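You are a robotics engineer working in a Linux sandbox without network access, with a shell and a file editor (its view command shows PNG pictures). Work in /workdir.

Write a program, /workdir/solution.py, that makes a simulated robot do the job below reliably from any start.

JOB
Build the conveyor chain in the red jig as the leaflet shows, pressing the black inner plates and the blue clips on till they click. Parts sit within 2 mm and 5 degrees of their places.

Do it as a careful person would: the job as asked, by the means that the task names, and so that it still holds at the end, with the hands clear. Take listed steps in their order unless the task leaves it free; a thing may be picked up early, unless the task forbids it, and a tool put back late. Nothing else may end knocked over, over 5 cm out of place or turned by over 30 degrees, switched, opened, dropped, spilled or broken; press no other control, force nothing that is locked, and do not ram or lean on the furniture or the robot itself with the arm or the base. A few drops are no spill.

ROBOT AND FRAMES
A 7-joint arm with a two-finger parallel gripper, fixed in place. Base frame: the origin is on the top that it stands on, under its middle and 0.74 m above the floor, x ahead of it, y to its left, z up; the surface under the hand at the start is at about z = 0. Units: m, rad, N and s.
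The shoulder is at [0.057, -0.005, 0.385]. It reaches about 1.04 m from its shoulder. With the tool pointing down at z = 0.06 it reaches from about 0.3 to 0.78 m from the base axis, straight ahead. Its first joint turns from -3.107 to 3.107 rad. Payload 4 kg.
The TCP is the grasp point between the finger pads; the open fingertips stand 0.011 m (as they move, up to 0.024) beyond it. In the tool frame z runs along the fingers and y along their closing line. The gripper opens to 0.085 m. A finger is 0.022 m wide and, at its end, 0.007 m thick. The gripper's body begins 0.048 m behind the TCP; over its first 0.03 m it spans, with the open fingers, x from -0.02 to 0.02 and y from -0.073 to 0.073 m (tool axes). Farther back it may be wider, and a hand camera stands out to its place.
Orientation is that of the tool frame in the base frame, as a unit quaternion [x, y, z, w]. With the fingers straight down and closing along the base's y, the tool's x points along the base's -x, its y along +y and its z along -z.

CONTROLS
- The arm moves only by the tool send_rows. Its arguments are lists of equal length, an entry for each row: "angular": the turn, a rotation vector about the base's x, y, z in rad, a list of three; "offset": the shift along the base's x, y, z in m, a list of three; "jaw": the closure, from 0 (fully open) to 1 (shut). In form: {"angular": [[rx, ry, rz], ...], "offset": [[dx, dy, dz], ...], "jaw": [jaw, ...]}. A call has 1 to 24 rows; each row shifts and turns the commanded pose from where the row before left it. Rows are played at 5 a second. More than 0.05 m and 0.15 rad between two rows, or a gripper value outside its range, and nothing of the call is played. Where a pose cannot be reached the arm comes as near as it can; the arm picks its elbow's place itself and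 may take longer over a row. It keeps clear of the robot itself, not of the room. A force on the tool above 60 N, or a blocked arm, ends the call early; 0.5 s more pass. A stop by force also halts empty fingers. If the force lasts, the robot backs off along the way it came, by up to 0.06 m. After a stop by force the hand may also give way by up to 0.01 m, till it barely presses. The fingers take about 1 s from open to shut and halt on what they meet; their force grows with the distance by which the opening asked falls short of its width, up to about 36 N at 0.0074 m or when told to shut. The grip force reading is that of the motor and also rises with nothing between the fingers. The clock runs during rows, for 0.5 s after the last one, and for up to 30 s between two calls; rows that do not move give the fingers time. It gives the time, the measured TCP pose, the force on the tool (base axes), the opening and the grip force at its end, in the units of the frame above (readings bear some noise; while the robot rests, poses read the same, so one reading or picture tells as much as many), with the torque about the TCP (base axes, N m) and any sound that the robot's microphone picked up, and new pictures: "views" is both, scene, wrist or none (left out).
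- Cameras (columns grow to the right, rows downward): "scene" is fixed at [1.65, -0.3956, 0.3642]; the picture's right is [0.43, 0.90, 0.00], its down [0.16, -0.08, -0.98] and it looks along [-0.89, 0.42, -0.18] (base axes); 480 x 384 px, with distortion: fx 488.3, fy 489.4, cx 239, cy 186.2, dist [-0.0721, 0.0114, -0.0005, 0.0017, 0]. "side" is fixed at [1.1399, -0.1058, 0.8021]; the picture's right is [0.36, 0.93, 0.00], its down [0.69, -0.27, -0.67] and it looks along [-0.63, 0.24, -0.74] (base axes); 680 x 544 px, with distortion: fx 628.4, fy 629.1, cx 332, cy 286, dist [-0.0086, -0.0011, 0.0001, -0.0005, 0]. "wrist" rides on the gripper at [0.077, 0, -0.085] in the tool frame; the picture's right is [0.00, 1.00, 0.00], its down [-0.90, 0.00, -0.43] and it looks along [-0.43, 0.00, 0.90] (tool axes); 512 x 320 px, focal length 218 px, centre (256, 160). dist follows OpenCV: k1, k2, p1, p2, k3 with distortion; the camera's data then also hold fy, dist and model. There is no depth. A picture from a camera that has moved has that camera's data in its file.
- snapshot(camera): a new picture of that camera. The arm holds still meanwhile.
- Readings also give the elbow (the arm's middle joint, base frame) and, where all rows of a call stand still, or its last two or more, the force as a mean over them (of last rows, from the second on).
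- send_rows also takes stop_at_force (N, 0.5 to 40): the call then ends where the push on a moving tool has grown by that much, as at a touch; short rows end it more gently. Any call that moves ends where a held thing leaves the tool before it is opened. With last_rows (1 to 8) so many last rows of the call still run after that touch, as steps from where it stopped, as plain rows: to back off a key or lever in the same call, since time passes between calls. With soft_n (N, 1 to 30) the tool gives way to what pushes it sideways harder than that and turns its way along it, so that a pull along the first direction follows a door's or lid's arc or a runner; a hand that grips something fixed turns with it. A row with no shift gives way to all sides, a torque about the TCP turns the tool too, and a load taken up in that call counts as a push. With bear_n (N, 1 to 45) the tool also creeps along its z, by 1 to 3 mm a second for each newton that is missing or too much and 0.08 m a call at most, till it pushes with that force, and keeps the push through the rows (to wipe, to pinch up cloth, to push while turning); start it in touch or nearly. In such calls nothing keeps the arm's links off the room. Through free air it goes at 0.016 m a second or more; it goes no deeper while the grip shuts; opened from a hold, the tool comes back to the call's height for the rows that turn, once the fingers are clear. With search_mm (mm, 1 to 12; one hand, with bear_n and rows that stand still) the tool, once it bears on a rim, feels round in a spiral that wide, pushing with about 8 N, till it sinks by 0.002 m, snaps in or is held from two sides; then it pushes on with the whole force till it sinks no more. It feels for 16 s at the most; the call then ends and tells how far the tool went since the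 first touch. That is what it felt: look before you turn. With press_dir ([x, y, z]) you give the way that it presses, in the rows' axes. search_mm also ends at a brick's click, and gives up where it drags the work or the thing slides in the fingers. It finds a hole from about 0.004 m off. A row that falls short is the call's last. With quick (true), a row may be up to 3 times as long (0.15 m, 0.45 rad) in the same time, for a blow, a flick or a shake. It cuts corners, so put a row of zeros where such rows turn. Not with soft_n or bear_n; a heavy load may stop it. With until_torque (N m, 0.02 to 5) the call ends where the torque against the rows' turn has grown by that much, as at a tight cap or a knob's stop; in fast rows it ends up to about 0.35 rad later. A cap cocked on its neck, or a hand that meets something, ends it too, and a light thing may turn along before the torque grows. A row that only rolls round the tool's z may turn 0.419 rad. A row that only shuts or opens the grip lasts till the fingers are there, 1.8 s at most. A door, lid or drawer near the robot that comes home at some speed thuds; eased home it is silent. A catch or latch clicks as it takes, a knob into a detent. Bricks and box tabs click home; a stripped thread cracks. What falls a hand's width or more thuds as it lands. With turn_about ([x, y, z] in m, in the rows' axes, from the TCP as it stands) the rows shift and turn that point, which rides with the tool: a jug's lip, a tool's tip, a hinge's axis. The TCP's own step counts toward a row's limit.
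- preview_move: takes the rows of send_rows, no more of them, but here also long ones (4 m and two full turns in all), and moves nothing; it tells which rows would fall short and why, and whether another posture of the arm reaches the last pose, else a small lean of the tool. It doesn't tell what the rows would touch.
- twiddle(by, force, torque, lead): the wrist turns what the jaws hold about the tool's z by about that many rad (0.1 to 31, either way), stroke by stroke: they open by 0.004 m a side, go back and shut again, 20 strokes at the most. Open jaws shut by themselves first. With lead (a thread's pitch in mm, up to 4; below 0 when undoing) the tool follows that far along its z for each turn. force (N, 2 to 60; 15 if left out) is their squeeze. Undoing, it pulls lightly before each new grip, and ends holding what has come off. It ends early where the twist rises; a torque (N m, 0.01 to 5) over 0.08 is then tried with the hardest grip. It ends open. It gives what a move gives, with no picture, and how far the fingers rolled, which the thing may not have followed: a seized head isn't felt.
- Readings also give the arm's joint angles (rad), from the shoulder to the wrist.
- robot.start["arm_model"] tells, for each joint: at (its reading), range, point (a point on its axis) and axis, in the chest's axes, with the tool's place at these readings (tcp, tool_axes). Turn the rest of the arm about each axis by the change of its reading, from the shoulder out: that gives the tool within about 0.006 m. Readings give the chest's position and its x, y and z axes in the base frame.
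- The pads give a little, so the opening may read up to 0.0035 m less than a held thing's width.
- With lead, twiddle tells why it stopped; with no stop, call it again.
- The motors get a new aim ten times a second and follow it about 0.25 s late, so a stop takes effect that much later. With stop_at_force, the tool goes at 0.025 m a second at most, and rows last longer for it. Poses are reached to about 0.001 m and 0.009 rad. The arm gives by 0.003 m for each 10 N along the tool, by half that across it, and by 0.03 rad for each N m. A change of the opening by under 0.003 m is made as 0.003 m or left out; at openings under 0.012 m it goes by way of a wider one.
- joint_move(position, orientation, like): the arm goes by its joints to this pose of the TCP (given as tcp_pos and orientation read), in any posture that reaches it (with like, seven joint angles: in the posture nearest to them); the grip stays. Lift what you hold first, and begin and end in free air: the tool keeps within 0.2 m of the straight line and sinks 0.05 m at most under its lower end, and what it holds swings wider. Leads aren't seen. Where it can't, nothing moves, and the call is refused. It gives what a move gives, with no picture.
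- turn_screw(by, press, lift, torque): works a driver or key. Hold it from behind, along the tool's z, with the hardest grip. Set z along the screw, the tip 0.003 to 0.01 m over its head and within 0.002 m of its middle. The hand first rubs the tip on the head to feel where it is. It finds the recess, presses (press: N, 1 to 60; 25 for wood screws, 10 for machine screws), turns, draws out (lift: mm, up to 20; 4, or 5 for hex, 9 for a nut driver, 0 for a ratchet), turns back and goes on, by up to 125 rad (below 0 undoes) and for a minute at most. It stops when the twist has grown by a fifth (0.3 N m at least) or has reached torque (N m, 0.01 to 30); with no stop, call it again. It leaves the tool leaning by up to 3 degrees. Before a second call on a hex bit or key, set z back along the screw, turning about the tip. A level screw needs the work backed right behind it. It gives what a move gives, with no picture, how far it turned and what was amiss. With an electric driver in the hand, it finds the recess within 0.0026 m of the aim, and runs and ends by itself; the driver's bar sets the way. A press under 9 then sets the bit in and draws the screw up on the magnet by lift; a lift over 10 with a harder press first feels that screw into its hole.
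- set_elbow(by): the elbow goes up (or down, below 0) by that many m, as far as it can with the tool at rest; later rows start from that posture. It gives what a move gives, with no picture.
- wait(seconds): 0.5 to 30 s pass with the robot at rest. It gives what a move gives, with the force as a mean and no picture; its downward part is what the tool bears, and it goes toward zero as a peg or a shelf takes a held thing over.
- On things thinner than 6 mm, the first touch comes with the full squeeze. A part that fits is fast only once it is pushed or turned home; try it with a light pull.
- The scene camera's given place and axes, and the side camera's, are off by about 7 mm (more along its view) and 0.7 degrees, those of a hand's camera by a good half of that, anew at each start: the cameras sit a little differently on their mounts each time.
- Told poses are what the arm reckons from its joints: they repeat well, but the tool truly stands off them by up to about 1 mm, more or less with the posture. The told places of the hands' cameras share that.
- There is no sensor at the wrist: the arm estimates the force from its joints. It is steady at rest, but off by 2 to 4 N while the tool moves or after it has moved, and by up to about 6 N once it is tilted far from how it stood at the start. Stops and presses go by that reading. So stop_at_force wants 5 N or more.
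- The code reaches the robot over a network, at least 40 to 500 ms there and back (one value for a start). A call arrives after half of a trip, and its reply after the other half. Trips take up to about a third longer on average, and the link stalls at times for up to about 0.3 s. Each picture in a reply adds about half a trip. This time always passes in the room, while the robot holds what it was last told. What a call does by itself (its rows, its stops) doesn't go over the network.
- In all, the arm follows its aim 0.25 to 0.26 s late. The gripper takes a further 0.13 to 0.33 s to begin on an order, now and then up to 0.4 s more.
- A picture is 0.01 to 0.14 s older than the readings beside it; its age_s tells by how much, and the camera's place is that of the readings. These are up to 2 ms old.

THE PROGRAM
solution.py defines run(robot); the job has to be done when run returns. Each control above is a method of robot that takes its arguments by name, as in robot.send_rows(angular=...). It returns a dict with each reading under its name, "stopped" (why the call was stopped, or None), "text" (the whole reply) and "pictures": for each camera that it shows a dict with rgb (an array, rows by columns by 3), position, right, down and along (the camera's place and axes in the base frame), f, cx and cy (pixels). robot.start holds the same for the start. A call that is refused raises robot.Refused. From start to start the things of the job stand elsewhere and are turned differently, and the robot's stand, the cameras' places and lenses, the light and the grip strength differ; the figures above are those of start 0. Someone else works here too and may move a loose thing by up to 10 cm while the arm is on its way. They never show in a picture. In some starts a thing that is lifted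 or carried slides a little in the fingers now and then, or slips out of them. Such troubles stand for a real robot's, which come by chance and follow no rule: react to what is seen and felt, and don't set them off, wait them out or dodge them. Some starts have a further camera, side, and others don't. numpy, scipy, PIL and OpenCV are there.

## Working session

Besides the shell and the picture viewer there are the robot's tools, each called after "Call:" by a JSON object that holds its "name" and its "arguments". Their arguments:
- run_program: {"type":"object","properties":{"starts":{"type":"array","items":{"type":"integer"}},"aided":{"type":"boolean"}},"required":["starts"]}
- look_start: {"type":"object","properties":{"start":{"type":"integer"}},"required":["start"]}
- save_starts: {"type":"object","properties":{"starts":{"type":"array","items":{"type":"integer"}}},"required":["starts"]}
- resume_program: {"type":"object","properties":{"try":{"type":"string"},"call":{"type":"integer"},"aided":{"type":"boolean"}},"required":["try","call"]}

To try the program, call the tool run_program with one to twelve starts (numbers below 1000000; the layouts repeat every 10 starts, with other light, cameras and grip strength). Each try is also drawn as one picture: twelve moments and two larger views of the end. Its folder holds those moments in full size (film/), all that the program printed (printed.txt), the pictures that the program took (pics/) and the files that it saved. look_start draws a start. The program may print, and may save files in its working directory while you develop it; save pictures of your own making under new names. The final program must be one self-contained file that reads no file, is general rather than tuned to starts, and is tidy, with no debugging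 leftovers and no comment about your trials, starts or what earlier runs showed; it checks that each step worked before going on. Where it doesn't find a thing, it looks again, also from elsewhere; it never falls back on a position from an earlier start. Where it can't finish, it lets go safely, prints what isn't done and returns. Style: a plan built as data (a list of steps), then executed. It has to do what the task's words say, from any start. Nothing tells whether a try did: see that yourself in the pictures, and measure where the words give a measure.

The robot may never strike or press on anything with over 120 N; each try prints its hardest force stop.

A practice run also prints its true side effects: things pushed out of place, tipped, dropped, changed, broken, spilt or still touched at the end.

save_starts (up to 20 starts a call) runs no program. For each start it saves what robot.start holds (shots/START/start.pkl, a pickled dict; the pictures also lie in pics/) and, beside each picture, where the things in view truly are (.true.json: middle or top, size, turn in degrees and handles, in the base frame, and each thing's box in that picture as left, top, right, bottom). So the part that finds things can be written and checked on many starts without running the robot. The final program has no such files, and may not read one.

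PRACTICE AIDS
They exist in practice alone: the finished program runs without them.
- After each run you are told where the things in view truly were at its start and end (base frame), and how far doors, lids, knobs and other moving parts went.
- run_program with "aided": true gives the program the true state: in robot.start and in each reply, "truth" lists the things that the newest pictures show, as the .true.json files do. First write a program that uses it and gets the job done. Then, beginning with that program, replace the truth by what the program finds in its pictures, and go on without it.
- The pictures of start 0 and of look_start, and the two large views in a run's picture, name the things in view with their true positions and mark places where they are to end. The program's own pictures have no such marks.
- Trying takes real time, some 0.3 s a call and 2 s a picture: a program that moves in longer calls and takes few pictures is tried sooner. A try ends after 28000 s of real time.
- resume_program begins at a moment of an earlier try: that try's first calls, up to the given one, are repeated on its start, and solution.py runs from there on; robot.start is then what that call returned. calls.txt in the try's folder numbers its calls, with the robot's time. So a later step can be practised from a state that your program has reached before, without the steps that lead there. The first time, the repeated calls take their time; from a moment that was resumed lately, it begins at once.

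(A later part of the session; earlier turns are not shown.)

```bash
cd /workdir; cat src/d_things.py
```

```text
# ---------------------------------------------------------------------------- the things

def circle(radius, x=0.0, count=20):
    """An outline as rows of (x, y, normal x, normal y)."""
    angle = (np.arange(count) + 0.5) * 2 * np.pi / count
    normal = np.c_[np.cos(angle), np.sin(angle)]
    return np.c_[radius * normal + (x, 0), normal]


def rectangle(long, wide, x=0.0, step=0.004):
    sides = []
    for sign in (-1, 1):
        sides += [(x + a, sign * wide, 0, sign) for a in np.arange(0.003 - long, long - 0.002, step)]
        sides += [(x + sign * long, a, sign, 0) for a in np.arange(0.003 - wide, wide - 0.002, step / 2)]
    return np.array(sides)


def stadium(radius, count=28):
    ends = circle(radius, count=count)
    ends[:, 0] += PITCH / 2 * np.sign(ends[:, 2])
    along = np.linspace(-0.022, 0.022, count // 3)
    return np.r_[ends, [(x, side * radius, 0, side) for x in along for side in (-1, 1)]]


def pair(radius, count=20):
    return np.r_[circle(radius, -PITCH / 2, count), circle(radius, PITCH / 2, count)]


def hollow(outline):
    return outline * (1, 1, -1, -1)


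def at_height(outline, z):
    return np.c_[outline[:, :2], np.full(len(outline), z)]


def rim(outline, z, when=ALWAYS):
    return np.c_[at_height(outline, z), outline[:, 2:], np.full(len(outline), when)]


def wall(outline, low, high):
    """The edges of an upright wall that stand out against what is behind it."""
    return np.r_[rim(outline, low, FACING), rim(outline, high, AVERTED)]


def patch(xs, ys, z):
    x, y = grid(xs, ys)
    return np.c_[x, y, np.full(len(x), z)]


PITCH = 0.05
JIG_TOP, STEEL_TOP, CHAIN_TOP = 0.012, 0.0168, 0.052
JIG_OUTLINE = wall(rectangle(0.155, 0.03), 0.0, JIG_TOP)
JIG_EDGES = np.r_[JIG_OUTLINE, rim(rectangle(0.1423, 0.022), STEEL_TOP, AVERTED)]
POCKET_EDGES = np.concatenate([rim(hollow(rectangle(0.0385, 0.0137, x)), STEEL_TOP, AVERTED)
                               for x in (-PITCH, PITCH)])
JIG_SOLIDS = (
    [((-0.155, 0.155), (-0.03, 0.03), (0, JIG_TOP))]
    + [((-0.1423, 0.1423), y, (0, STEEL_TOP)) for y in ((-0.022, -0.0137), (0.0137, 0.022))]
    + [(x, (-0.022, 0.022), (0, STEEL_TOP)) for x in ((-0.1423, -0.0885), (-0.0115, 0.0115), (0.0885, 0.1423))]
    + [((x - 0.004, x + 0.004), (-0.004, 0.004), (0, 0.029)) for x in (-0.125, 0.125)]
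)
JIG_PATTERN = [
    ("red", at_height(rectangle(0.149, 0.0265, step=0.016), JIG_TOP)),
    ("red", patch((-0.08, -0.05, -0.02, 0.02, 0.05, 0.08), (-0.006, 0.006), JIG_TOP)),
    ("grey", patch((-0.135, -0.115, -0.097, 0.0, 0.097, 0.115, 0.135), (-0.012, 0.012), STEEL_TOP)),
    ("table", at_height(rectangle(0.167, 0.042, step=0.025), 0.006)),
]

CARD_SLOPE = turn("x", np.radians(60))
CARD_PATTERN = [
    ("other", carry(CARD_SLOPE, patch(np.linspace(-0.2, 0.2, 9), (0.008, 0.06, 0.15), 0))),
    ("other", carry(CARD_SLOPE, patch((-0.2, 0.2), np.linspace(0.01, 0.15, 6), 0))),
    ("table", patch(np.linspace(-0.2, 0.2, 9), (-0.008,), 0)),
    ("table", carry(CARD_SLOPE, patch((-0.224, 0.224), np.linspace(0.01, 0.15, 6), 0))),
]

BOARD_HALF, BOARD_TOP, RAIL_HALF, RAIL_TOP = 0.1, 0.008, 0.0355, 0.018
BOARD_EDGES = wall(rectangle(BOARD_HALF, BOARD_HALF, step=0.01), 0.0, BOARD_TOP)
BOARD_PATTERN = [
    ("other", at_height(rectangle(0.094, 0.094, step=0.03), BOARD_TOP)),
    ("wood", patch(np.linspace(-0.085, 0.085, 6), np.linspace(-0.085, 0.085, 6), BOARD_TOP)),
    ("table", at_height(rectangle(0.107, 0.107, step=0.03), 0.003)),
]

ACROSS, LENGTHWISE, ANY_WAY = 0.0, np.pi / 2, None
UPRIGHT = np.eye(4)
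LEVEL = 0.997       # the cosine of the largest tilt that counts as none
BEVEL = 0.001


@dataclass(eq=False)
class Grip:
    """A way to hold a part. The fingers come down the z axis of a frame that lies in the part."""
    frame: np.ndarray
    closing: float      # the turn of the closing line from that frame's y
    width: float        # between the pads
    tips: float         # the height of the fingertips in that frame
    top: float          # and that of the top of what they hold
    cost: float = 0.0
    span: float = 0.0   # half of the length of flat faces, which the pads may meet anywhere


@dataclass(eq=False)
class Kind:
    """A kind of part. Its frame has x along it and z up from the middle of its underside."""
    name: str
    long: float         # half of its length and width
    wide: float
    high: float
    seat: float         # the height of its underside in the jig, before any press
    play: float         # this near its seat, it is surely on its posts
    pattern: list       # its colours from above, its colours from all sides, and its edges
    skin: list
    edges: np.ndarray
    grips: list
    post: float = 0.0   # the radius of a link's two posts

    def surroundings(self, colour):
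        """The pattern of the part standing free on something of a colour."""
        outline = circle(0.021, count=12) if self.long == self.wide else stadium(self.wide + 0.005, 12)
        return self.pattern + [(colour, at_height(outline, min(self.high / 2, 0.004)))]


def upturned(high):
    """The frame of a plate that has been turned over where it lies."""
    return shift(z=high) @ turn("x", np.pi)


def on_edge(high):
    """The frames of a plate that stands on one long edge or on the other."""
    return shift(z=high / 2) @ turn("x", np.array([-np.pi / 2, np.pi / 2]))


def plate_face(radius, z):
    return np.r_[patch((-0.013, 0.0, 0.013), (-0.6 * radius, 0.0, 0.6 * radius), z),
                 patch((-PITCH / 2, PITCH / 2), (-0.8 * radius, 0.8 * radius), z),
                 patch((-PITCH / 2 - 0.8 * radius, PITCH / 2 + 0.8 * radius), (0.0,), z)]


def facing(points, normals=(0, 0, 0)):
    return np.c_[points, np.broadcast_to(normals, points.shape)]


def plate_skin(colour, radius, z):
    points = np.r_[at_height(stadium(radius - 0.0015, 16), z), patch((-0.012, 0.0, 0.012), (-0.003, 0.003), z)]
    return "dark" if colour == "black" else colour, facing(points)


def link(name, colour, post, high, seat, play, edges):
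    pattern = [(colour, plate_face(0.0125, 0.004)), ("other", at_height(pair(0.8 * post, 6), high))]
    posts = np.concatenate([at_height(pair(0.7 * post, 4), z) for z in (0.6 * high, high - 0.002)])
    skin = [plate_skin(colour, 0.0125, 0.002), ("other", facing(posts))]
    grips = [Grip(UPRIGHT, LENGTHWISE, PITCH + 2 * post, 0.007, high),
             *(Grip(shift(x), ANY_WAY, 2 * post, 0.007, high, 1.0) for x in (-PITCH / 2, PITCH / 2)),
             Grip(upturned(0.004), LENGTHWISE, 0.075, -0.004, 0.004, 6.0),
             *(Grip(frame, ACROSS, 0.004, -0.004, 0.0125, 6.0, 0.009) for frame in on_edge(0.004))]
    return Kind(name, 0.0375, 0.0125, high, seat, play, pattern, skin, edges, grips, post)


def roller(radius, high, seat, play):
    pattern = [("white", at_height(circle(0.0095, count=10), high)), ("dim", at_height(circle(0.003, count=5), high))]
    ring, bore, side = circle(0.0097, count=12), circle(0.004, count=6), circle(radius - 0.0007, count=14)
    ends = ((0.0, (0, 0, -1)), (high, (0, 0, 1)))
    skin = [("white", np.concatenate([facing(at_height(ring, z), normal) for z, normal in ends])),
            ("dim", np.concatenate([facing(at_height(bore, z), normal) for z, normal in ends])),
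            ("grey", np.concatenate([facing(at_height(side, z), at_height(side[:, 2:], 0)) for z in (0.001, high - 0.001)]))]
    edges = np.r_[wall(circle(radius, count=36), BEVEL, high - BEVEL / 2), rim(hollow(circle(0.0078, count=28)), high)]
    grips = [Grip(UPRIGHT, ANY_WAY, 2 * radius, 0.003, high),
             Grip(shift(-radius, 0, high / 2) @ turn("y", np.pi / 2), LENGTHWISE, high, 0.003, 2 * radius, 6.0)]
    return Kind("roller", radius, radius, high, seat, play, pattern, skin, edges, grips)


def plate(name, colour, radius, hole, high, seat, play):
    holes = hollow(pair(hole, 14))
    edges = np.r_[wall(stadium(radius - 0.0001), BEVEL, high - BEVEL / 2), wall(holes, BEVEL, high)]
    if colour == "yellow":                  # its bright face stands out against its own dark walls
        edges = np.r_[edges, rim(stadium(radius - 0.0005), high, FACING), rim(holes, high, FACING)]
    grips = [Grip(frame, ACROSS, 2 * radius, -high, high, span=0.009) for frame in (UPRIGHT, upturned(high))]
    grips += [Grip(frame, LENGTHWISE, PITCH + 2 * radius, -0.006, 0.0, 8.0) for frame in on_edge(high)]
    if PITCH / 2 + radius > RAIL_HALF:      # its ends overhang the rail
        grips.append(Grip(UPRIGHT, LENGTHWISE, PITCH + 2 * radius, -0.0045, high, 8.0))
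    return Kind(name, PITCH / 2 + radius, radius, high, seat, play, [(colour, plate_face(radius, high))],
                [plate_skin(colour, radius, high / 2)], edges, grips)


PIN_LINK = link("pin link", "yellow", 0.0045, 0.04, JIG_TOP, 0.002,
                np.r_[wall(stadium(0.0124), 0.0007, 0.0035), rim(stadium(0.0119), 0.004, FACING),
                      rim(pair(0.0045, 12), 0.0385, AVERTED)])
PIN_TIPS = np.r_[rim(pair(0.0045, 24), 0.0385), rim(pair(0.003, 16), 0.04)]
BUSH_LINK = link("bush link", "black", 0.0075, 0.024, 0.016, 0.008,
                 np.r_[wall(stadium(0.0124), 0.0007, 0.0035), rim(pair(0.0073), 0.0238, AVERTED),
                       rim(hollow(pair(0.0048, 14)), 0.024)])
ROLLER = roller(0.0115, 0.016, 0.02, 0.008)
INNER_PLATE = plate("inner plate", "black", 0.0125, 0.0076, 0.004, 0.0375, 0.0016)
OUTER_PLATE = plate("outer plate", "yellow", 0.0125, 0.0047, 0.004, 0.0403, 0.006)
CLIP = plate("clip", "blue", 0.0095, 0.0047, 0.002, 0.0467, 0.0016)
LOOSE_KINDS, BOARD_KINDS = (PIN_LINK, BUSH_LINK, ROLLER), (INNER_PLATE, OUTER_PLATE, CLIP)


@dataclass(eq=False)
class Part:
    kind: Kind
    pose: np.ndarray

    @property
    def level(self):
        return self.pose[2, 2] > LEVEL

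    @property
    def centre(self):
        return place_of(self.pose @ shift(z=self.kind.high / 2))

    @property
    def box(self):
        kind = self.kind
        return Box((-kind.long, kind.long), (-kind.wide, kind.wide), (0, kind.high), self.pose)

    @property
    def boxes(self):
        """Its shape more closely: a link is a plate and two posts."""
        kind, around = self.kind, (-self.kind.post, self.kind.post)
        if not kind.post:
            return [self.box]
        posts = [Box(around, around, (0, kind.high), self.pose @ shift(x)) for x in (-PITCH / 2, PITCH / 2)]
        return [Box((-kind.long, kind.long), (-kind.wide, kind.wide), (0, 0.004), self.pose)] + posts

    @property
    def rail(self):
        """The boxes of what a plate rests on while it lies on the board: a bar with two pegs."""
        half, around = self.kind.wide - 0.004, (-0.002, 0.002)
        pegs = [Box(around, around, (0, 0.004), self.pose @ shift(x)) for x in (-PITCH / 2, PITCH / 2)]
        return [Box((-RAIL_HALF, RAIL_HALF), (-half, half), (BOARD_TOP - RAIL_TOP, 0), self.pose)] + pegs

    @property
    def balls(self):
        outline = rectangle(self.kind.long - 0.002, self.kind.wide - 0.002, step=0.02)
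        points = carry(self.pose, np.r_[at_height(outline, 0.002), at_height(outline, self.kind.high - 0.002)])
        return np.c_[points, np.full(len(points), 0.002)]


def spun(poses, yaws):
    return (poses[:, None] @ turn("z", yaws)).reshape(-1, 4, 4)


def find_jig(view):
    """The pose of the empty jig, or None."""
    poses = spots(view, "grey", STEEL_TOP, 0.008)
    poses = poses[match([view], [("red", at_height(circle(0.027), JIG_TOP))], poses)[0] > 0.15]
    pose, score = best_match([view], JIG_PATTERN, spun(poses, np.arange(0, np.pi, 0.06)), (0.008, 0.06))
    return pose if score > 0.2 else None


def calibrate(views, jig):
    """From pictures of the empty jig from many sides: the jig's pose, the camera's true pose in its
    told frame, and how well they fit. Each told pose may be a little off as well."""
    spread = np.r_[0.01, 0.01, 0.05, 0.0003, [0.004] * 3, [0.008] * 3, [0.0004] * 3 * len(views)]

    def model(state):
        x = state * spread
        return [view.pose @ inv(view.told @ nudge(x[4:10])) @ shift(*slack) @ jig @ flat(*x[:4])
                for view, slack in zip(views, x[10:].reshape(-1, 3))]

    rough, _ = fit_model(views, JIG_OUTLINE[::SUB], model, 0 * spread, (16, 12, 8, 5, 3), "ground")
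    state, share = fit_model(views, np.r_[JIG_EDGES, POCKET_EDGES][::SUB], model, rough, (3, 3, 2, 1.5, 1, 1, 1))
    x = state * spread
    return jig @ flat(*x[:4]), nudge(x[4:10]), share


SUB = 3
def find_card(views, jig):
    """The pose of the lower edge of the leaflet, which stands beside the jig; or None."""
    side, x, y, yaw = grid((0, np.pi), np.arange(-0.24, 0.25, 0.02), np.arange(0.13, 0.42, 0.015),
                           np.arange(-0.48, 0.5, 0.08))
    pose, score = best_match(views, CARD_PATTERN, jig @ turn("z", side) @ flat(x, y, yaw), (0.02, 0.08))
    return pose if score > 0.5 else None


def find_board(views):
    """The pose of the wooden board that the plates lie on, or None."""
    poses = np.concatenate([spots(view, "wood", BOARD_TOP, 0.01) for view in views])
    poses = poses[match(views, [("table", at_height(circle(0.15), 0))], poses)[0] > 0.4]
    pose, score = best_match(views, BOARD_PATTERN, spun(poses, np.arange(0, np.pi / 2, 0.08)), (0.01, 0.08))
    if score < 0.35:
        return None
    return fit_edges(views, BOARD_EDGES, pose, (0.004, 0.004, 0, 0, 0, 0.04), (5, 3, 2, 1.5))[0]


def find_parts(view, kind, z, ground, allowed):
    """The parts of a kind that a picture shows standing at a height, each with its merit."""
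    pattern = kind.surroundings(ground)
    colour, face = pattern[0]
    poses = shift(z=z) @ spots(view, "other" if kind is ROLLER else colour, z + face[0, 2], 0.003)
    poses = poses[allowed(place_of(poses))]
    ring = [(ground, at_height(circle(kind.wide + 0.012, count=12), face[0, 2]))]
    poses = poses[match([view], ring, poses)[0] > 0.25]
    poses = spun(poses, np.zeros(1) if kind is ROLLER else np.arange(0, np.pi, 0.2))
    score, sight = match([view], pattern, poses)
    likely = (score > 0.3) & (sight > 0.5)
    poses, score, found = poses[likely], score[likely], []
    while len(poses):
        rough, value = best_match([view], pattern, poses[[score.argmax()]], (0.003, 0.2), rounds=2)
        spread = (0.003, 0.003, 0.0005, 0, 0, 0.1 * (kind is not ROLLER))
        pose, share = fit_edges([view], kind.edges, rough, spread, (2, 1.5, 1, 1))
        if value > 0.42 and share > 0.45 and match([view], pattern, pose)[1] > 0.75:
            found.append((value * share * np.sqrt(kind.long), Part(kind, pose)))
        others = apart(poses, rough) > kind.long + 0.005
        others[score.argmax()] = False
        poses, score = poses[others], score[others]
    return found


def appraise(view, kind, pose, spread):
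    """A part as a picture has it near the pose where it is expected, and how much of it is there."""
    pose, share = fit_edges([view], kind.edges, pose, np.multiply(spread, (1, 1, 1, 1, 1, kind is not ROLLER)))
    return Part(kind, pose), share * np.sqrt(match([view], kind.pattern[:1], pose)[0])


def has_moved(views, part):
    """Whether some pictures show that a part is not where it was."""
    kind = part.kind
    _, share = fit_edges(views, kind.edges, part.pose, (0.0015, 0.0015, 0.0005, 0, 0, 0.03))
    return share < 0.55 and match(views, kind.pattern[:1], part.pose)[1] > 0.9


def rocked(seat):
    """A pin link's seat, and the two poses in which it would ride on an edge of its pocket."""
    side = np.array([0, -1, 1])
    return seat @ shift(0, 0.002 * side, 0.0024 * side ** 2) @ turn("x", 0.19 * side)


def pins_upright(view, seat):
    """Whether the tips of the pins show where a link that lies flat in its pocket has them."""
    shares = [fit_edges([view], PIN_TIPS, pose, (0.001, 0.001, 0.0005, 0, 0, 0))[1] for pose in rocked(seat)]
    return np.argmax(shares) == 0


RESTING_TILTS = (0.0, 0.0, np.pi / 2, 1.8, np.pi)      # upright, on the side and upturned


def colour_cloud(views, colour, place):
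    """The points round a place that have a colour in most pictures, each with a weight that is low
    amid a wide stretch of that colour."""
    around = np.arange(-0.14, 0.14, 0.004)
    points = np.stack(grid(place[0] + around, place[1] + around, np.arange(0.002, 0.06, 0.004)), 1)
    found, amid, seen = 0.0, 0.0, 1e-6
    for view in views:
        pixels = view.pixels(carry(inv(view.pose), points))
        clear = sample(view.clear, pixels)
        found = found + clear * sample(view.colours[colour], pixels)
        amid = amid + clear * sample(cv2.blur(view.colours[colour], (51, 51)), pixels)
        seen = seen + clear
    keep = found > np.maximum(0.6 * seen, 1.5)
    return points[keep], (1.01 - amid[keep] / seen[keep]) ** 6


def find_fallen(views, kind, place, solids, likely=()):
    """The best account of a part that lies anyhow near a place, among some boxes, or at one of some
    likely poses: its score and the part."""
    solids = [box for box in solids if box.distance(place) < 0.3]
    supports = [TABLE] + [box for box in solids if box.top < 0.06]
    colour, face, hull = kind.skin[0][0], kind.skin[0][1][:, :3], kind.edges[::3, :3]
    origin = shift(z=-face[:, 2].mean())

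    def merit(centred):
        poses = centred @ origin
        free = (distance(carry(poses, face[::3]) + (0, 0, 0.002), solids + [TABLE]) > 0).mean(1)
        borne = ramp(distance(carry(poses, hull), supports).min(1), 0.012, 0.003)
        return likeness(views, kind.skin, hull, poses) * free ** 3 * borne

    points, weights = colour_cloud(views, colour, place)
    weights *= distance(points, solids + [TABLE]) > 0
    poses = np.reshape(likely, (-1, 4, 4))
    if weights.any():
        random = np.random.default_rng(0)
        yaws, spins = random.uniform(0, 2 * np.pi, (2, 80000))
        tilts = np.arccos(random.uniform(-1, 1, len(yaws)))
        tilts[30000:], spins[30000:] = random.choice(RESTING_TILTS, 50000), 0.0
        tries = shift(*random.choice(points, len(yaws), p=weights / weights.sum()).T)
        tries = tries @ turn("z", yaws) @ turn("x", tilts) @ turn("z", spins)
        score, sight = match(views, [(colour, face[::2])], tries @ origin)
        tries = tries[np.argsort(-score * ramp(sight, 0, 2))[:15000]]
        tries = climb(merit, distinct(tries, merit(tries), 80), np.array([0.004] * 3 + [0.3] * 3))
        poses = np.concatenate([poses, distinct(tries, merit(tries), 16) @ origin])
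    fits = [fit_edges(views, kind.edges, pose, [0.002] * 3 + [0.1] * 3) for pose in poses]
    scored = [(share * merit(pose[None] @ inv(origin))[0] ** 0.5, settled(kind, pose)) for pose, share in fits]
    return max(scored, key=lambda entry: entry[0], default=(0.0, None))


def settled(kind, pose):
    """A part at a fitted pose: as upright as its symmetry allows, and level if it is nearly so."""
    middle = shift(z=kind.high / 2)
    pose = pose @ middle
    if pose[2, 2] < 0 and not kind.post:
        pose = pose @ turn("x", np.pi)
    if kind is ROLLER:
        pose = pose @ turn("z", np.arctan2(pose[2, 1], pose[2, 0]))
    floors = [z + kind.high / 2 for z in (0.0, BOARD_TOP) if abs(z + kind.high / 2 - pose[2, 3]) < 0.0015]
    if pose[2, 2] > (0.985 if floors else LEVEL):
        pose = flat(*place_of(pose)[:2], yaw_of(pose), floors[0] if floors else pose[2, 3])
    return Part(kind, pose @ inv(middle))
```

```bash
cd /workdir; cat src/e_bench.py
```

```text
# ---------------------------------------------------------------------------- the bench

LITTER = Box((-2, 2), (-2, 2), (-1, 0.043))     # the table with whatever stands on it
BENCH_REACH = (0.58, 0.4)                       # how far along and across from the jig its parts may lie
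CARRY_HEIGHT = 0.068                            # of the underside of a part that is on its way
CLEAR_SCORE = 0.42                              # a fallen part that scores less may be a shadow


def raised(pose, z):
    return shift(z=np.maximum(z - pose[..., 2, 3], 0.0)) @ pose


def lookout(toward, yaw=0.0, pitch=0.3):
    """A pose high over the table, in the direction of another, where the arm can turn freely."""
    return flat(*SHOULDER[:2], bearing(toward)) @ shift(0.40, 0, 0.42) @ hand(yaw, pitch)


class Bench:
    """What is known of the bench, and the moves through free air that build and use this knowledge."""

    def __init__(self, robot):
        self.arm = Arm(robot)
        self.mount = np.eye(4)      # the camera's true pose, from its told pose
        self.green = self.jig = self.card = self.board = self.board_home = None
        self.walls = [Box((-2, 2), (-2, 2), (0, 0.28))]     # until the leaflet is known: stay above it
        self.screens = list(STAND)
        self.parts = []             # those that still lie about
        self.taken = []             # those taken off their rails, as they lay there
        self.placed = []            # those in the jig
        self.held = None            # the part in the fingers, with its pose in the tool frame
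        self.fallen = None          # the part that was last tracked down

    def jig_box(self, half_width=0.03):
        return Box((-0.155, 0.155), (-half_width, half_width), (0, CHAIN_TOP), self.jig)

    def board_box(self, top=BOARD_TOP):
        return Box((-BOARD_HALF, BOARD_HALF), (-BOARD_HALF, BOARD_HALF), (0, top), self.board)

    def beside_jig(self, along, across=0.0):
        return place_of(self.jig @ shift(along, across))

    def stock(self, kind):
        return [part for part in self.parts if part.kind is kind]

    def solids(self, but=None):
        """The boxes of all that stands on the table."""
        parts = [part for part in self.parts + self.placed if part is not but]
        return (STAND + self.walls + [self.board_box()] + [Box(*extent, self.jig) for extent in JIG_SOLIDS]
                + [box for part in parts + self.taken if self.on_rail(part) for box in part.rail]
                + [box for part in parts for box in part.boxes])

    def room(self, poses):
        """How far the hand and what it holds stay from everything, on a move through free air."""
        balls = list(hand_balls(self.arm.gap)) + ([self.held.balls] if self.held else [])
        boxes = STAND + self.walls + [LITTER] + ([] if self.jig is None else [self.jig_box()])
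        return clearance(poses, np.concatenate(balls), boxes)

    def route(self, start, goal):
        """The lowest free path from one pose to another, or None."""
        margin = min(0.012, self.room(np.array([start, goal])).min() - 0.002)
        for z in (0.0, 0.11, 0.14, 0.18, 0.24, 0.32, 0.38):
            leave, arrive = raised(start, z), raised(goal, z)
            direct = line(leave, arrive)
            middle = direct[len(direct) // 2]
            for push in (0.0, 0.08, -0.08, 0.16):
                via = shift(push * np.cos(bearing(middle)), push * np.sin(bearing(middle))) @ middle
                path = lines([start, leave, via, arrive, goal])
                if self.room(path).min() > margin and np.isfinite(postures(path)[1]).all():
                    return path
        return None

    def go(self, poses, cost):
        """Goes to the cheapest of some poses that can be reached, at worst by way of the lookout,
        and tells which it is."""
        choice = np.argsort(cost)[:min(12, np.isfinite(cost).sum())]
        for detour, index in product(([], [lookout(self.arm.aim)]), choice):
            stops = [self.arm.aim, *detour, poses[index]]
            paths = [self.route(start, goal) for start, goal in zip(stops, stops[1:])]
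            if all(path is not None for path in paths):
                self.arm.travel(np.concatenate(paths))
                return index
        raise Failure("there is no free way for the hand")

    def go_to(self, pose):
        self.go(pose[None], np.zeros(1))

    def look(self):
        """A new picture from where the hand is."""
        view = View(self.arm.picture(), self.arm.pose, self.arm.gap, self.green)
        view.pose = view.told @ self.mount
        view.screen(self.screens)
        if self.green is None:
            self.green = view.green
        return view

    def look_at(self, point, distance, yaw=None, pitch=0.3, earlier=()):
        """Looks at a point, with the hand set about as asked, and not from where earlier views were taken."""
        yaw = bearing(shift(*point)) if yaw is None else yaw
        yaws, pitches = grid(yaw + np.linspace(-np.pi, np.pi, 17)[1:], pitch + np.linspace(-1.0, 0.8, 13))
        poses = shift(*point) @ hand(yaws, pitches) @ shift(*-LENS - distance * GAZE)
        joints, cost = postures(poses)
        cost += (yaws - yaw) ** 2 + 4 * (pitches - pitch) ** 2
        cost += 6 * ramp(joints[:, 5], 0.4, 0.0) + 6 * ramp(joints[:, 0], 1.3, 1.7)
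        for view in earlier:
            cost += 8 * ramp(np.linalg.norm(carry(poses, LENS[None])[:, 0] - view.eye, axis=1), 0.14, 0.04)
        self.go(poses, np.where(self.room(poses) > 0.015, cost, np.inf))
        return self.look()

    def look_round(self, place, earlier=()):
        """Some earlier views, and new ones of a place from four sides."""
        views = list(earlier)
        for yaw, pitch in ((-1.4, -0.25), (0, 0.85), (0, -0.25), (1.4, -0.25)):
            with suppress(Failure):
                views.append(self.look_at(place, 0.22, bearing(shift(*place)) + yaw, pitch, views))
        return views or [self.look()]

    def unwind(self):
        """If the arm is twisted or cornered, sets it right, high over the jig."""
        arm, joints, high = self.arm, self.arm.joints, lookout(self.jig)
        twisted = abs(joints[4]) > 1.4 and joints[5] < 0.1 or abs(joints[2]) > 1.4 or np.isinf(strain(joints))
        if not twisted and self.route(arm.aim, high) is not None:
            return
        for goal in (high, raised(arm.aim, 0.32)):
            with suppress(Failure):
                if arm.aim[2, 3] < 0.3:
                    self.go_to(goal)
        if arm.aim[2, 3] < 0.15 or not arm.swing(high):
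            stages = np.linspace(arm.joints, postures(high)[0], 13)
            room = self.room(tool_at(stages))
            if room.min() > min(0.05, room[0] - 0.002):
                for joints in stages[1:]:
                    arm.swing(tool_at(joints), joints)

    def sight_jig(self):
        """Rises, turns the camera outward and looks round until it has the jig."""
        arm = self.arm
        arm.move(raised(arm.aim, 0.40))
        arm.swing(lookout(arm.aim))
        for yaw, pitch in ((0, 0.3), (0.8, 0.6), (-0.8, 0.6), (0, -0.2), (1.4, 0.5), (-1.4, 0.5)):
            arm.move(lookout(arm.aim, yaw, pitch), rest=2)
            jig = find_jig(self.look())
            if jig is not None:
                view = self.look_at(place_of(jig), 0.43)
                jig = find_jig(view)
            if jig is not None:
                self.jig = jig @ turn("z", np.pi * (np.cos(yaw_of(jig) - bearing(jig)) < 0))
                return view
        raise Failure("the jig is not to be seen")

    def calibrate_camera(self):
        """Looks closely at the empty jig from several sides, to learn its pose and the camera's."""
        self.walls = [Box((-1, 1), across, (0, 0.28), self.jig) for across in ((0.19, 1), (-1, -0.19))]
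        sides = ((0, 1.57, 0.45), (0.06, 1.57, -0.1), (-0.06, 1.57, -0.1), (0, 0, 0.1),
                 (-0.06, -1.57, -0.1), (0.06, -1.57, -0.1), (0, -1.57, 0.45))
        views = [self.look_at(self.beside_jig(along), 0.2, yaw_of(self.jig) + yaw, pitch) for along, yaw, pitch in sides]
        jig, mount, share = calibrate(views, self.jig)
        if share < 0.85:
            raise Failure("the jig could not be measured")
        self.jig, self.mount = jig, mount

    def survey(self):
        """Finds the jig, the leaflet, the board and the parts."""
        views = [self.sight_jig()] + [self.look_at(self.beside_jig(along), 0.43) for along in (0.27, -0.27)]
        self.calibrate_camera()
        for view in views:
            view.pose = view.told @ self.mount
        elsewhere = [(0, 0.15), (0, -0.15), (0.4, 0), (-0.4, 0)]
        while (card := find_card(views, self.jig)) is None or (board := find_board(views)) is None:
            if not elsewhere:
                raise Failure("the leaflet or the board with the plates is not to be seen")
            views.append(self.look_at(self.beside_jig(*elsewhere.pop()), 0.48))
        leaflet, above_foot = (Box((-0.22, 0.22), (low, 0.31), (-0.2, 0.005), card @ CARD_SLOPE) for low in (0, 0.035))
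        self.card, self.board, self.board_home = card, board, board
        self.walls = [leaflet, Box((-1, 1), (0.22, 1), (0, 0.6), card)]
        self.screens = STAND + [above_foot]
        for view in views:
            view.screen(self.screens)
            self.take_stock(view, PIN_LINK)

    def on_bench(self, points):
        near_jig = (np.abs(carry(inv(self.jig), points)[:, :2]) < BENCH_REACH).all(1)
        return near_jig & (self.jig_box().distance(points) > 0.005)

    def on_board(self, points):
        return self.board_box(top=0.1).distance(points) == 0

    def on_table(self, points):
        return self.on_bench(points) & ~self.on_board(points)

    def on_rail(self, part):
        return abs(part.pose[2, 3] - RAIL_TOP) < 0.002 and self.on_board(part.centre)

    def follow_board(self, views):
        """If some pictures show that the board has shifted, enters that for all that is on its rails."""
        board = find_board(views)
        if board is None:
            return
        twist = wrap(yaw_of(board) - yaw_of(self.board), np.pi / 2)
        board = flat(*place_of(board)[:2], yaw_of(self.board) + twist)
        if apart(board, self.board) + BOARD_HALF * abs(twist) > 0.005:
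            for part in filter(self.on_rail, self.parts + self.taken):
                part.pose = board @ inv(self.board) @ part.pose
            self.board = board

    def take_stock(self, view, wanted):
        """Enters the parts that a picture shows, and strikes out those that have gone from their places."""
        loose = LOOSE_KINDS if wanted in LOOSE_KINDS else BOARD_KINDS
        found = [f for kind in loose for f in find_parts(view, kind, 0.0, "table", self.on_table)]
        found += [f for kind in BOARD_KINDS for f in find_parts(view, kind, RAIL_TOP, "ground", self.on_board)]
        seen = []
        for _, part in sorted(found, key=lambda f: -f[0]):
            if not any(other.box.hides(view.eye, view.eye + 2 * (part.centre - view.eye)) for other in seen):
                seen.append(part)

        def still_there(part):
            score, sight = match([view], part.kind.surroundings("ground"), part.pose)
            replaced = any(apart(part.pose, new.pose) < 0.02 for new in seen)
            return not replaced and (score > 0.15 or sight < 0.9)

        self.parts = [part for part in self.parts if still_there(part)] + seen
        return seen

    def spot_fallen(self, views, kind, places, likely=(), left_out=()):
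        """For each place, the score and the part that some pictures show best near it. Parts that
        are accounted for are left out of the pictures."""
        known = self.parts + [part for part in self.placed if part.kind is kind]
        for view in views:
            view.screen(self.screens + [box for part in known for box in part.boxes] + list(left_out))
        return [find_fallen(views, kind, place, self.solids(), likely) for place in places]

    def look_for(self, kind, place, likely):
        """Looks all round a place for a part that may lie anyhow, if in doubt twice. Gives a score and the part."""
        views = self.look_round(place)
        if self.board_box().distance(place) < 0.06:
            self.follow_board(views)
        self.parts = [part for part in self.parts      # what fell may have knocked others off their places
                      if np.linalg.norm(part.centre - place) > 0.12 or not has_moved(views, part)]
        score, part = self.spot_fallen(views, kind, [place], likely)[0]
        self.note("fallen", kind=kind.name, place=place, pose=None if part is None else part.pose, score=score, views=views, solids=self.solids(), likely=likely)
        if score > 0.22 and (score < 0.52 or np.linalg.norm(part.centre - place) > 0.08):
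            place = part.centre
            score, part = self.spot_fallen(self.look_round(place, views), kind, [place], likely)[0]
            self.note("fallen", kind=kind.name, place=place, pose=None if part is None else part.pose, score=score, views=views, solids=self.solids(), likely=likely)
        return score, part

    def track_down(self, kind, places, likely=(), least=CLEAR_SCORE):
        """Looks for a part at one place after another. Gives the first clear find, or else the best
        one over a least score, or None."""
        self.fallen = None
        for place in places:
            score, part = self.look_for(kind, place, likely)
            if score > least:
                self.fallen, least = part, score
            if score > CLEAR_SCORE:
                break
        return self.fallen

    def search(self, kind, last_place=None):
        """Looks over the bench, from one place after another, until it knows of a part of a kind:
        first for one that stands as it should, then for one that has fallen over or rolled away."""
        tiles = [self.beside_jig(along, across) for along in (0, 0.2, -0.2, 0.4, -0.4) for across in (-0.14, 0.14)]
        places = [last_place] * (last_place is not None) + [place_of(self.board)] * (kind in BOARD_KINDS) + tiles
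        views = []
        while places and not self.stock(kind):
            with suppress(Failure):
                views.append(self.look_at(places.pop(0), 0.3))
                if views[-1].sees(carry(self.board, BOARD_EDGES[:, :3])).mean() > 0.7:
                    self.follow_board(views[-1:])
                self.take_stock(views[-1], kind)
        if views and not self.stock(kind):
            hints = self.spot_fallen(views, kind, tiles, left_out=[self.jig_box(half_width=0.02)])
            for score, part in sorted(hints, key=lambda hint: -hint[0])[:4]:
                if score > 0.15 and all(np.linalg.norm(part.centre - place) > 0.08 for place in places):
                    places.append(part.centre)
            places += [place_of(edge @ shift(along)) for edge in (self.card, self.jig) for along in (-0.1, 0.1)]
            self.parts += filter(None, [self.track_down(kind, places, least=0.28)])
        if not self.stock(kind):
            raise Failure(f"no {kind.name} is to be seen")
```

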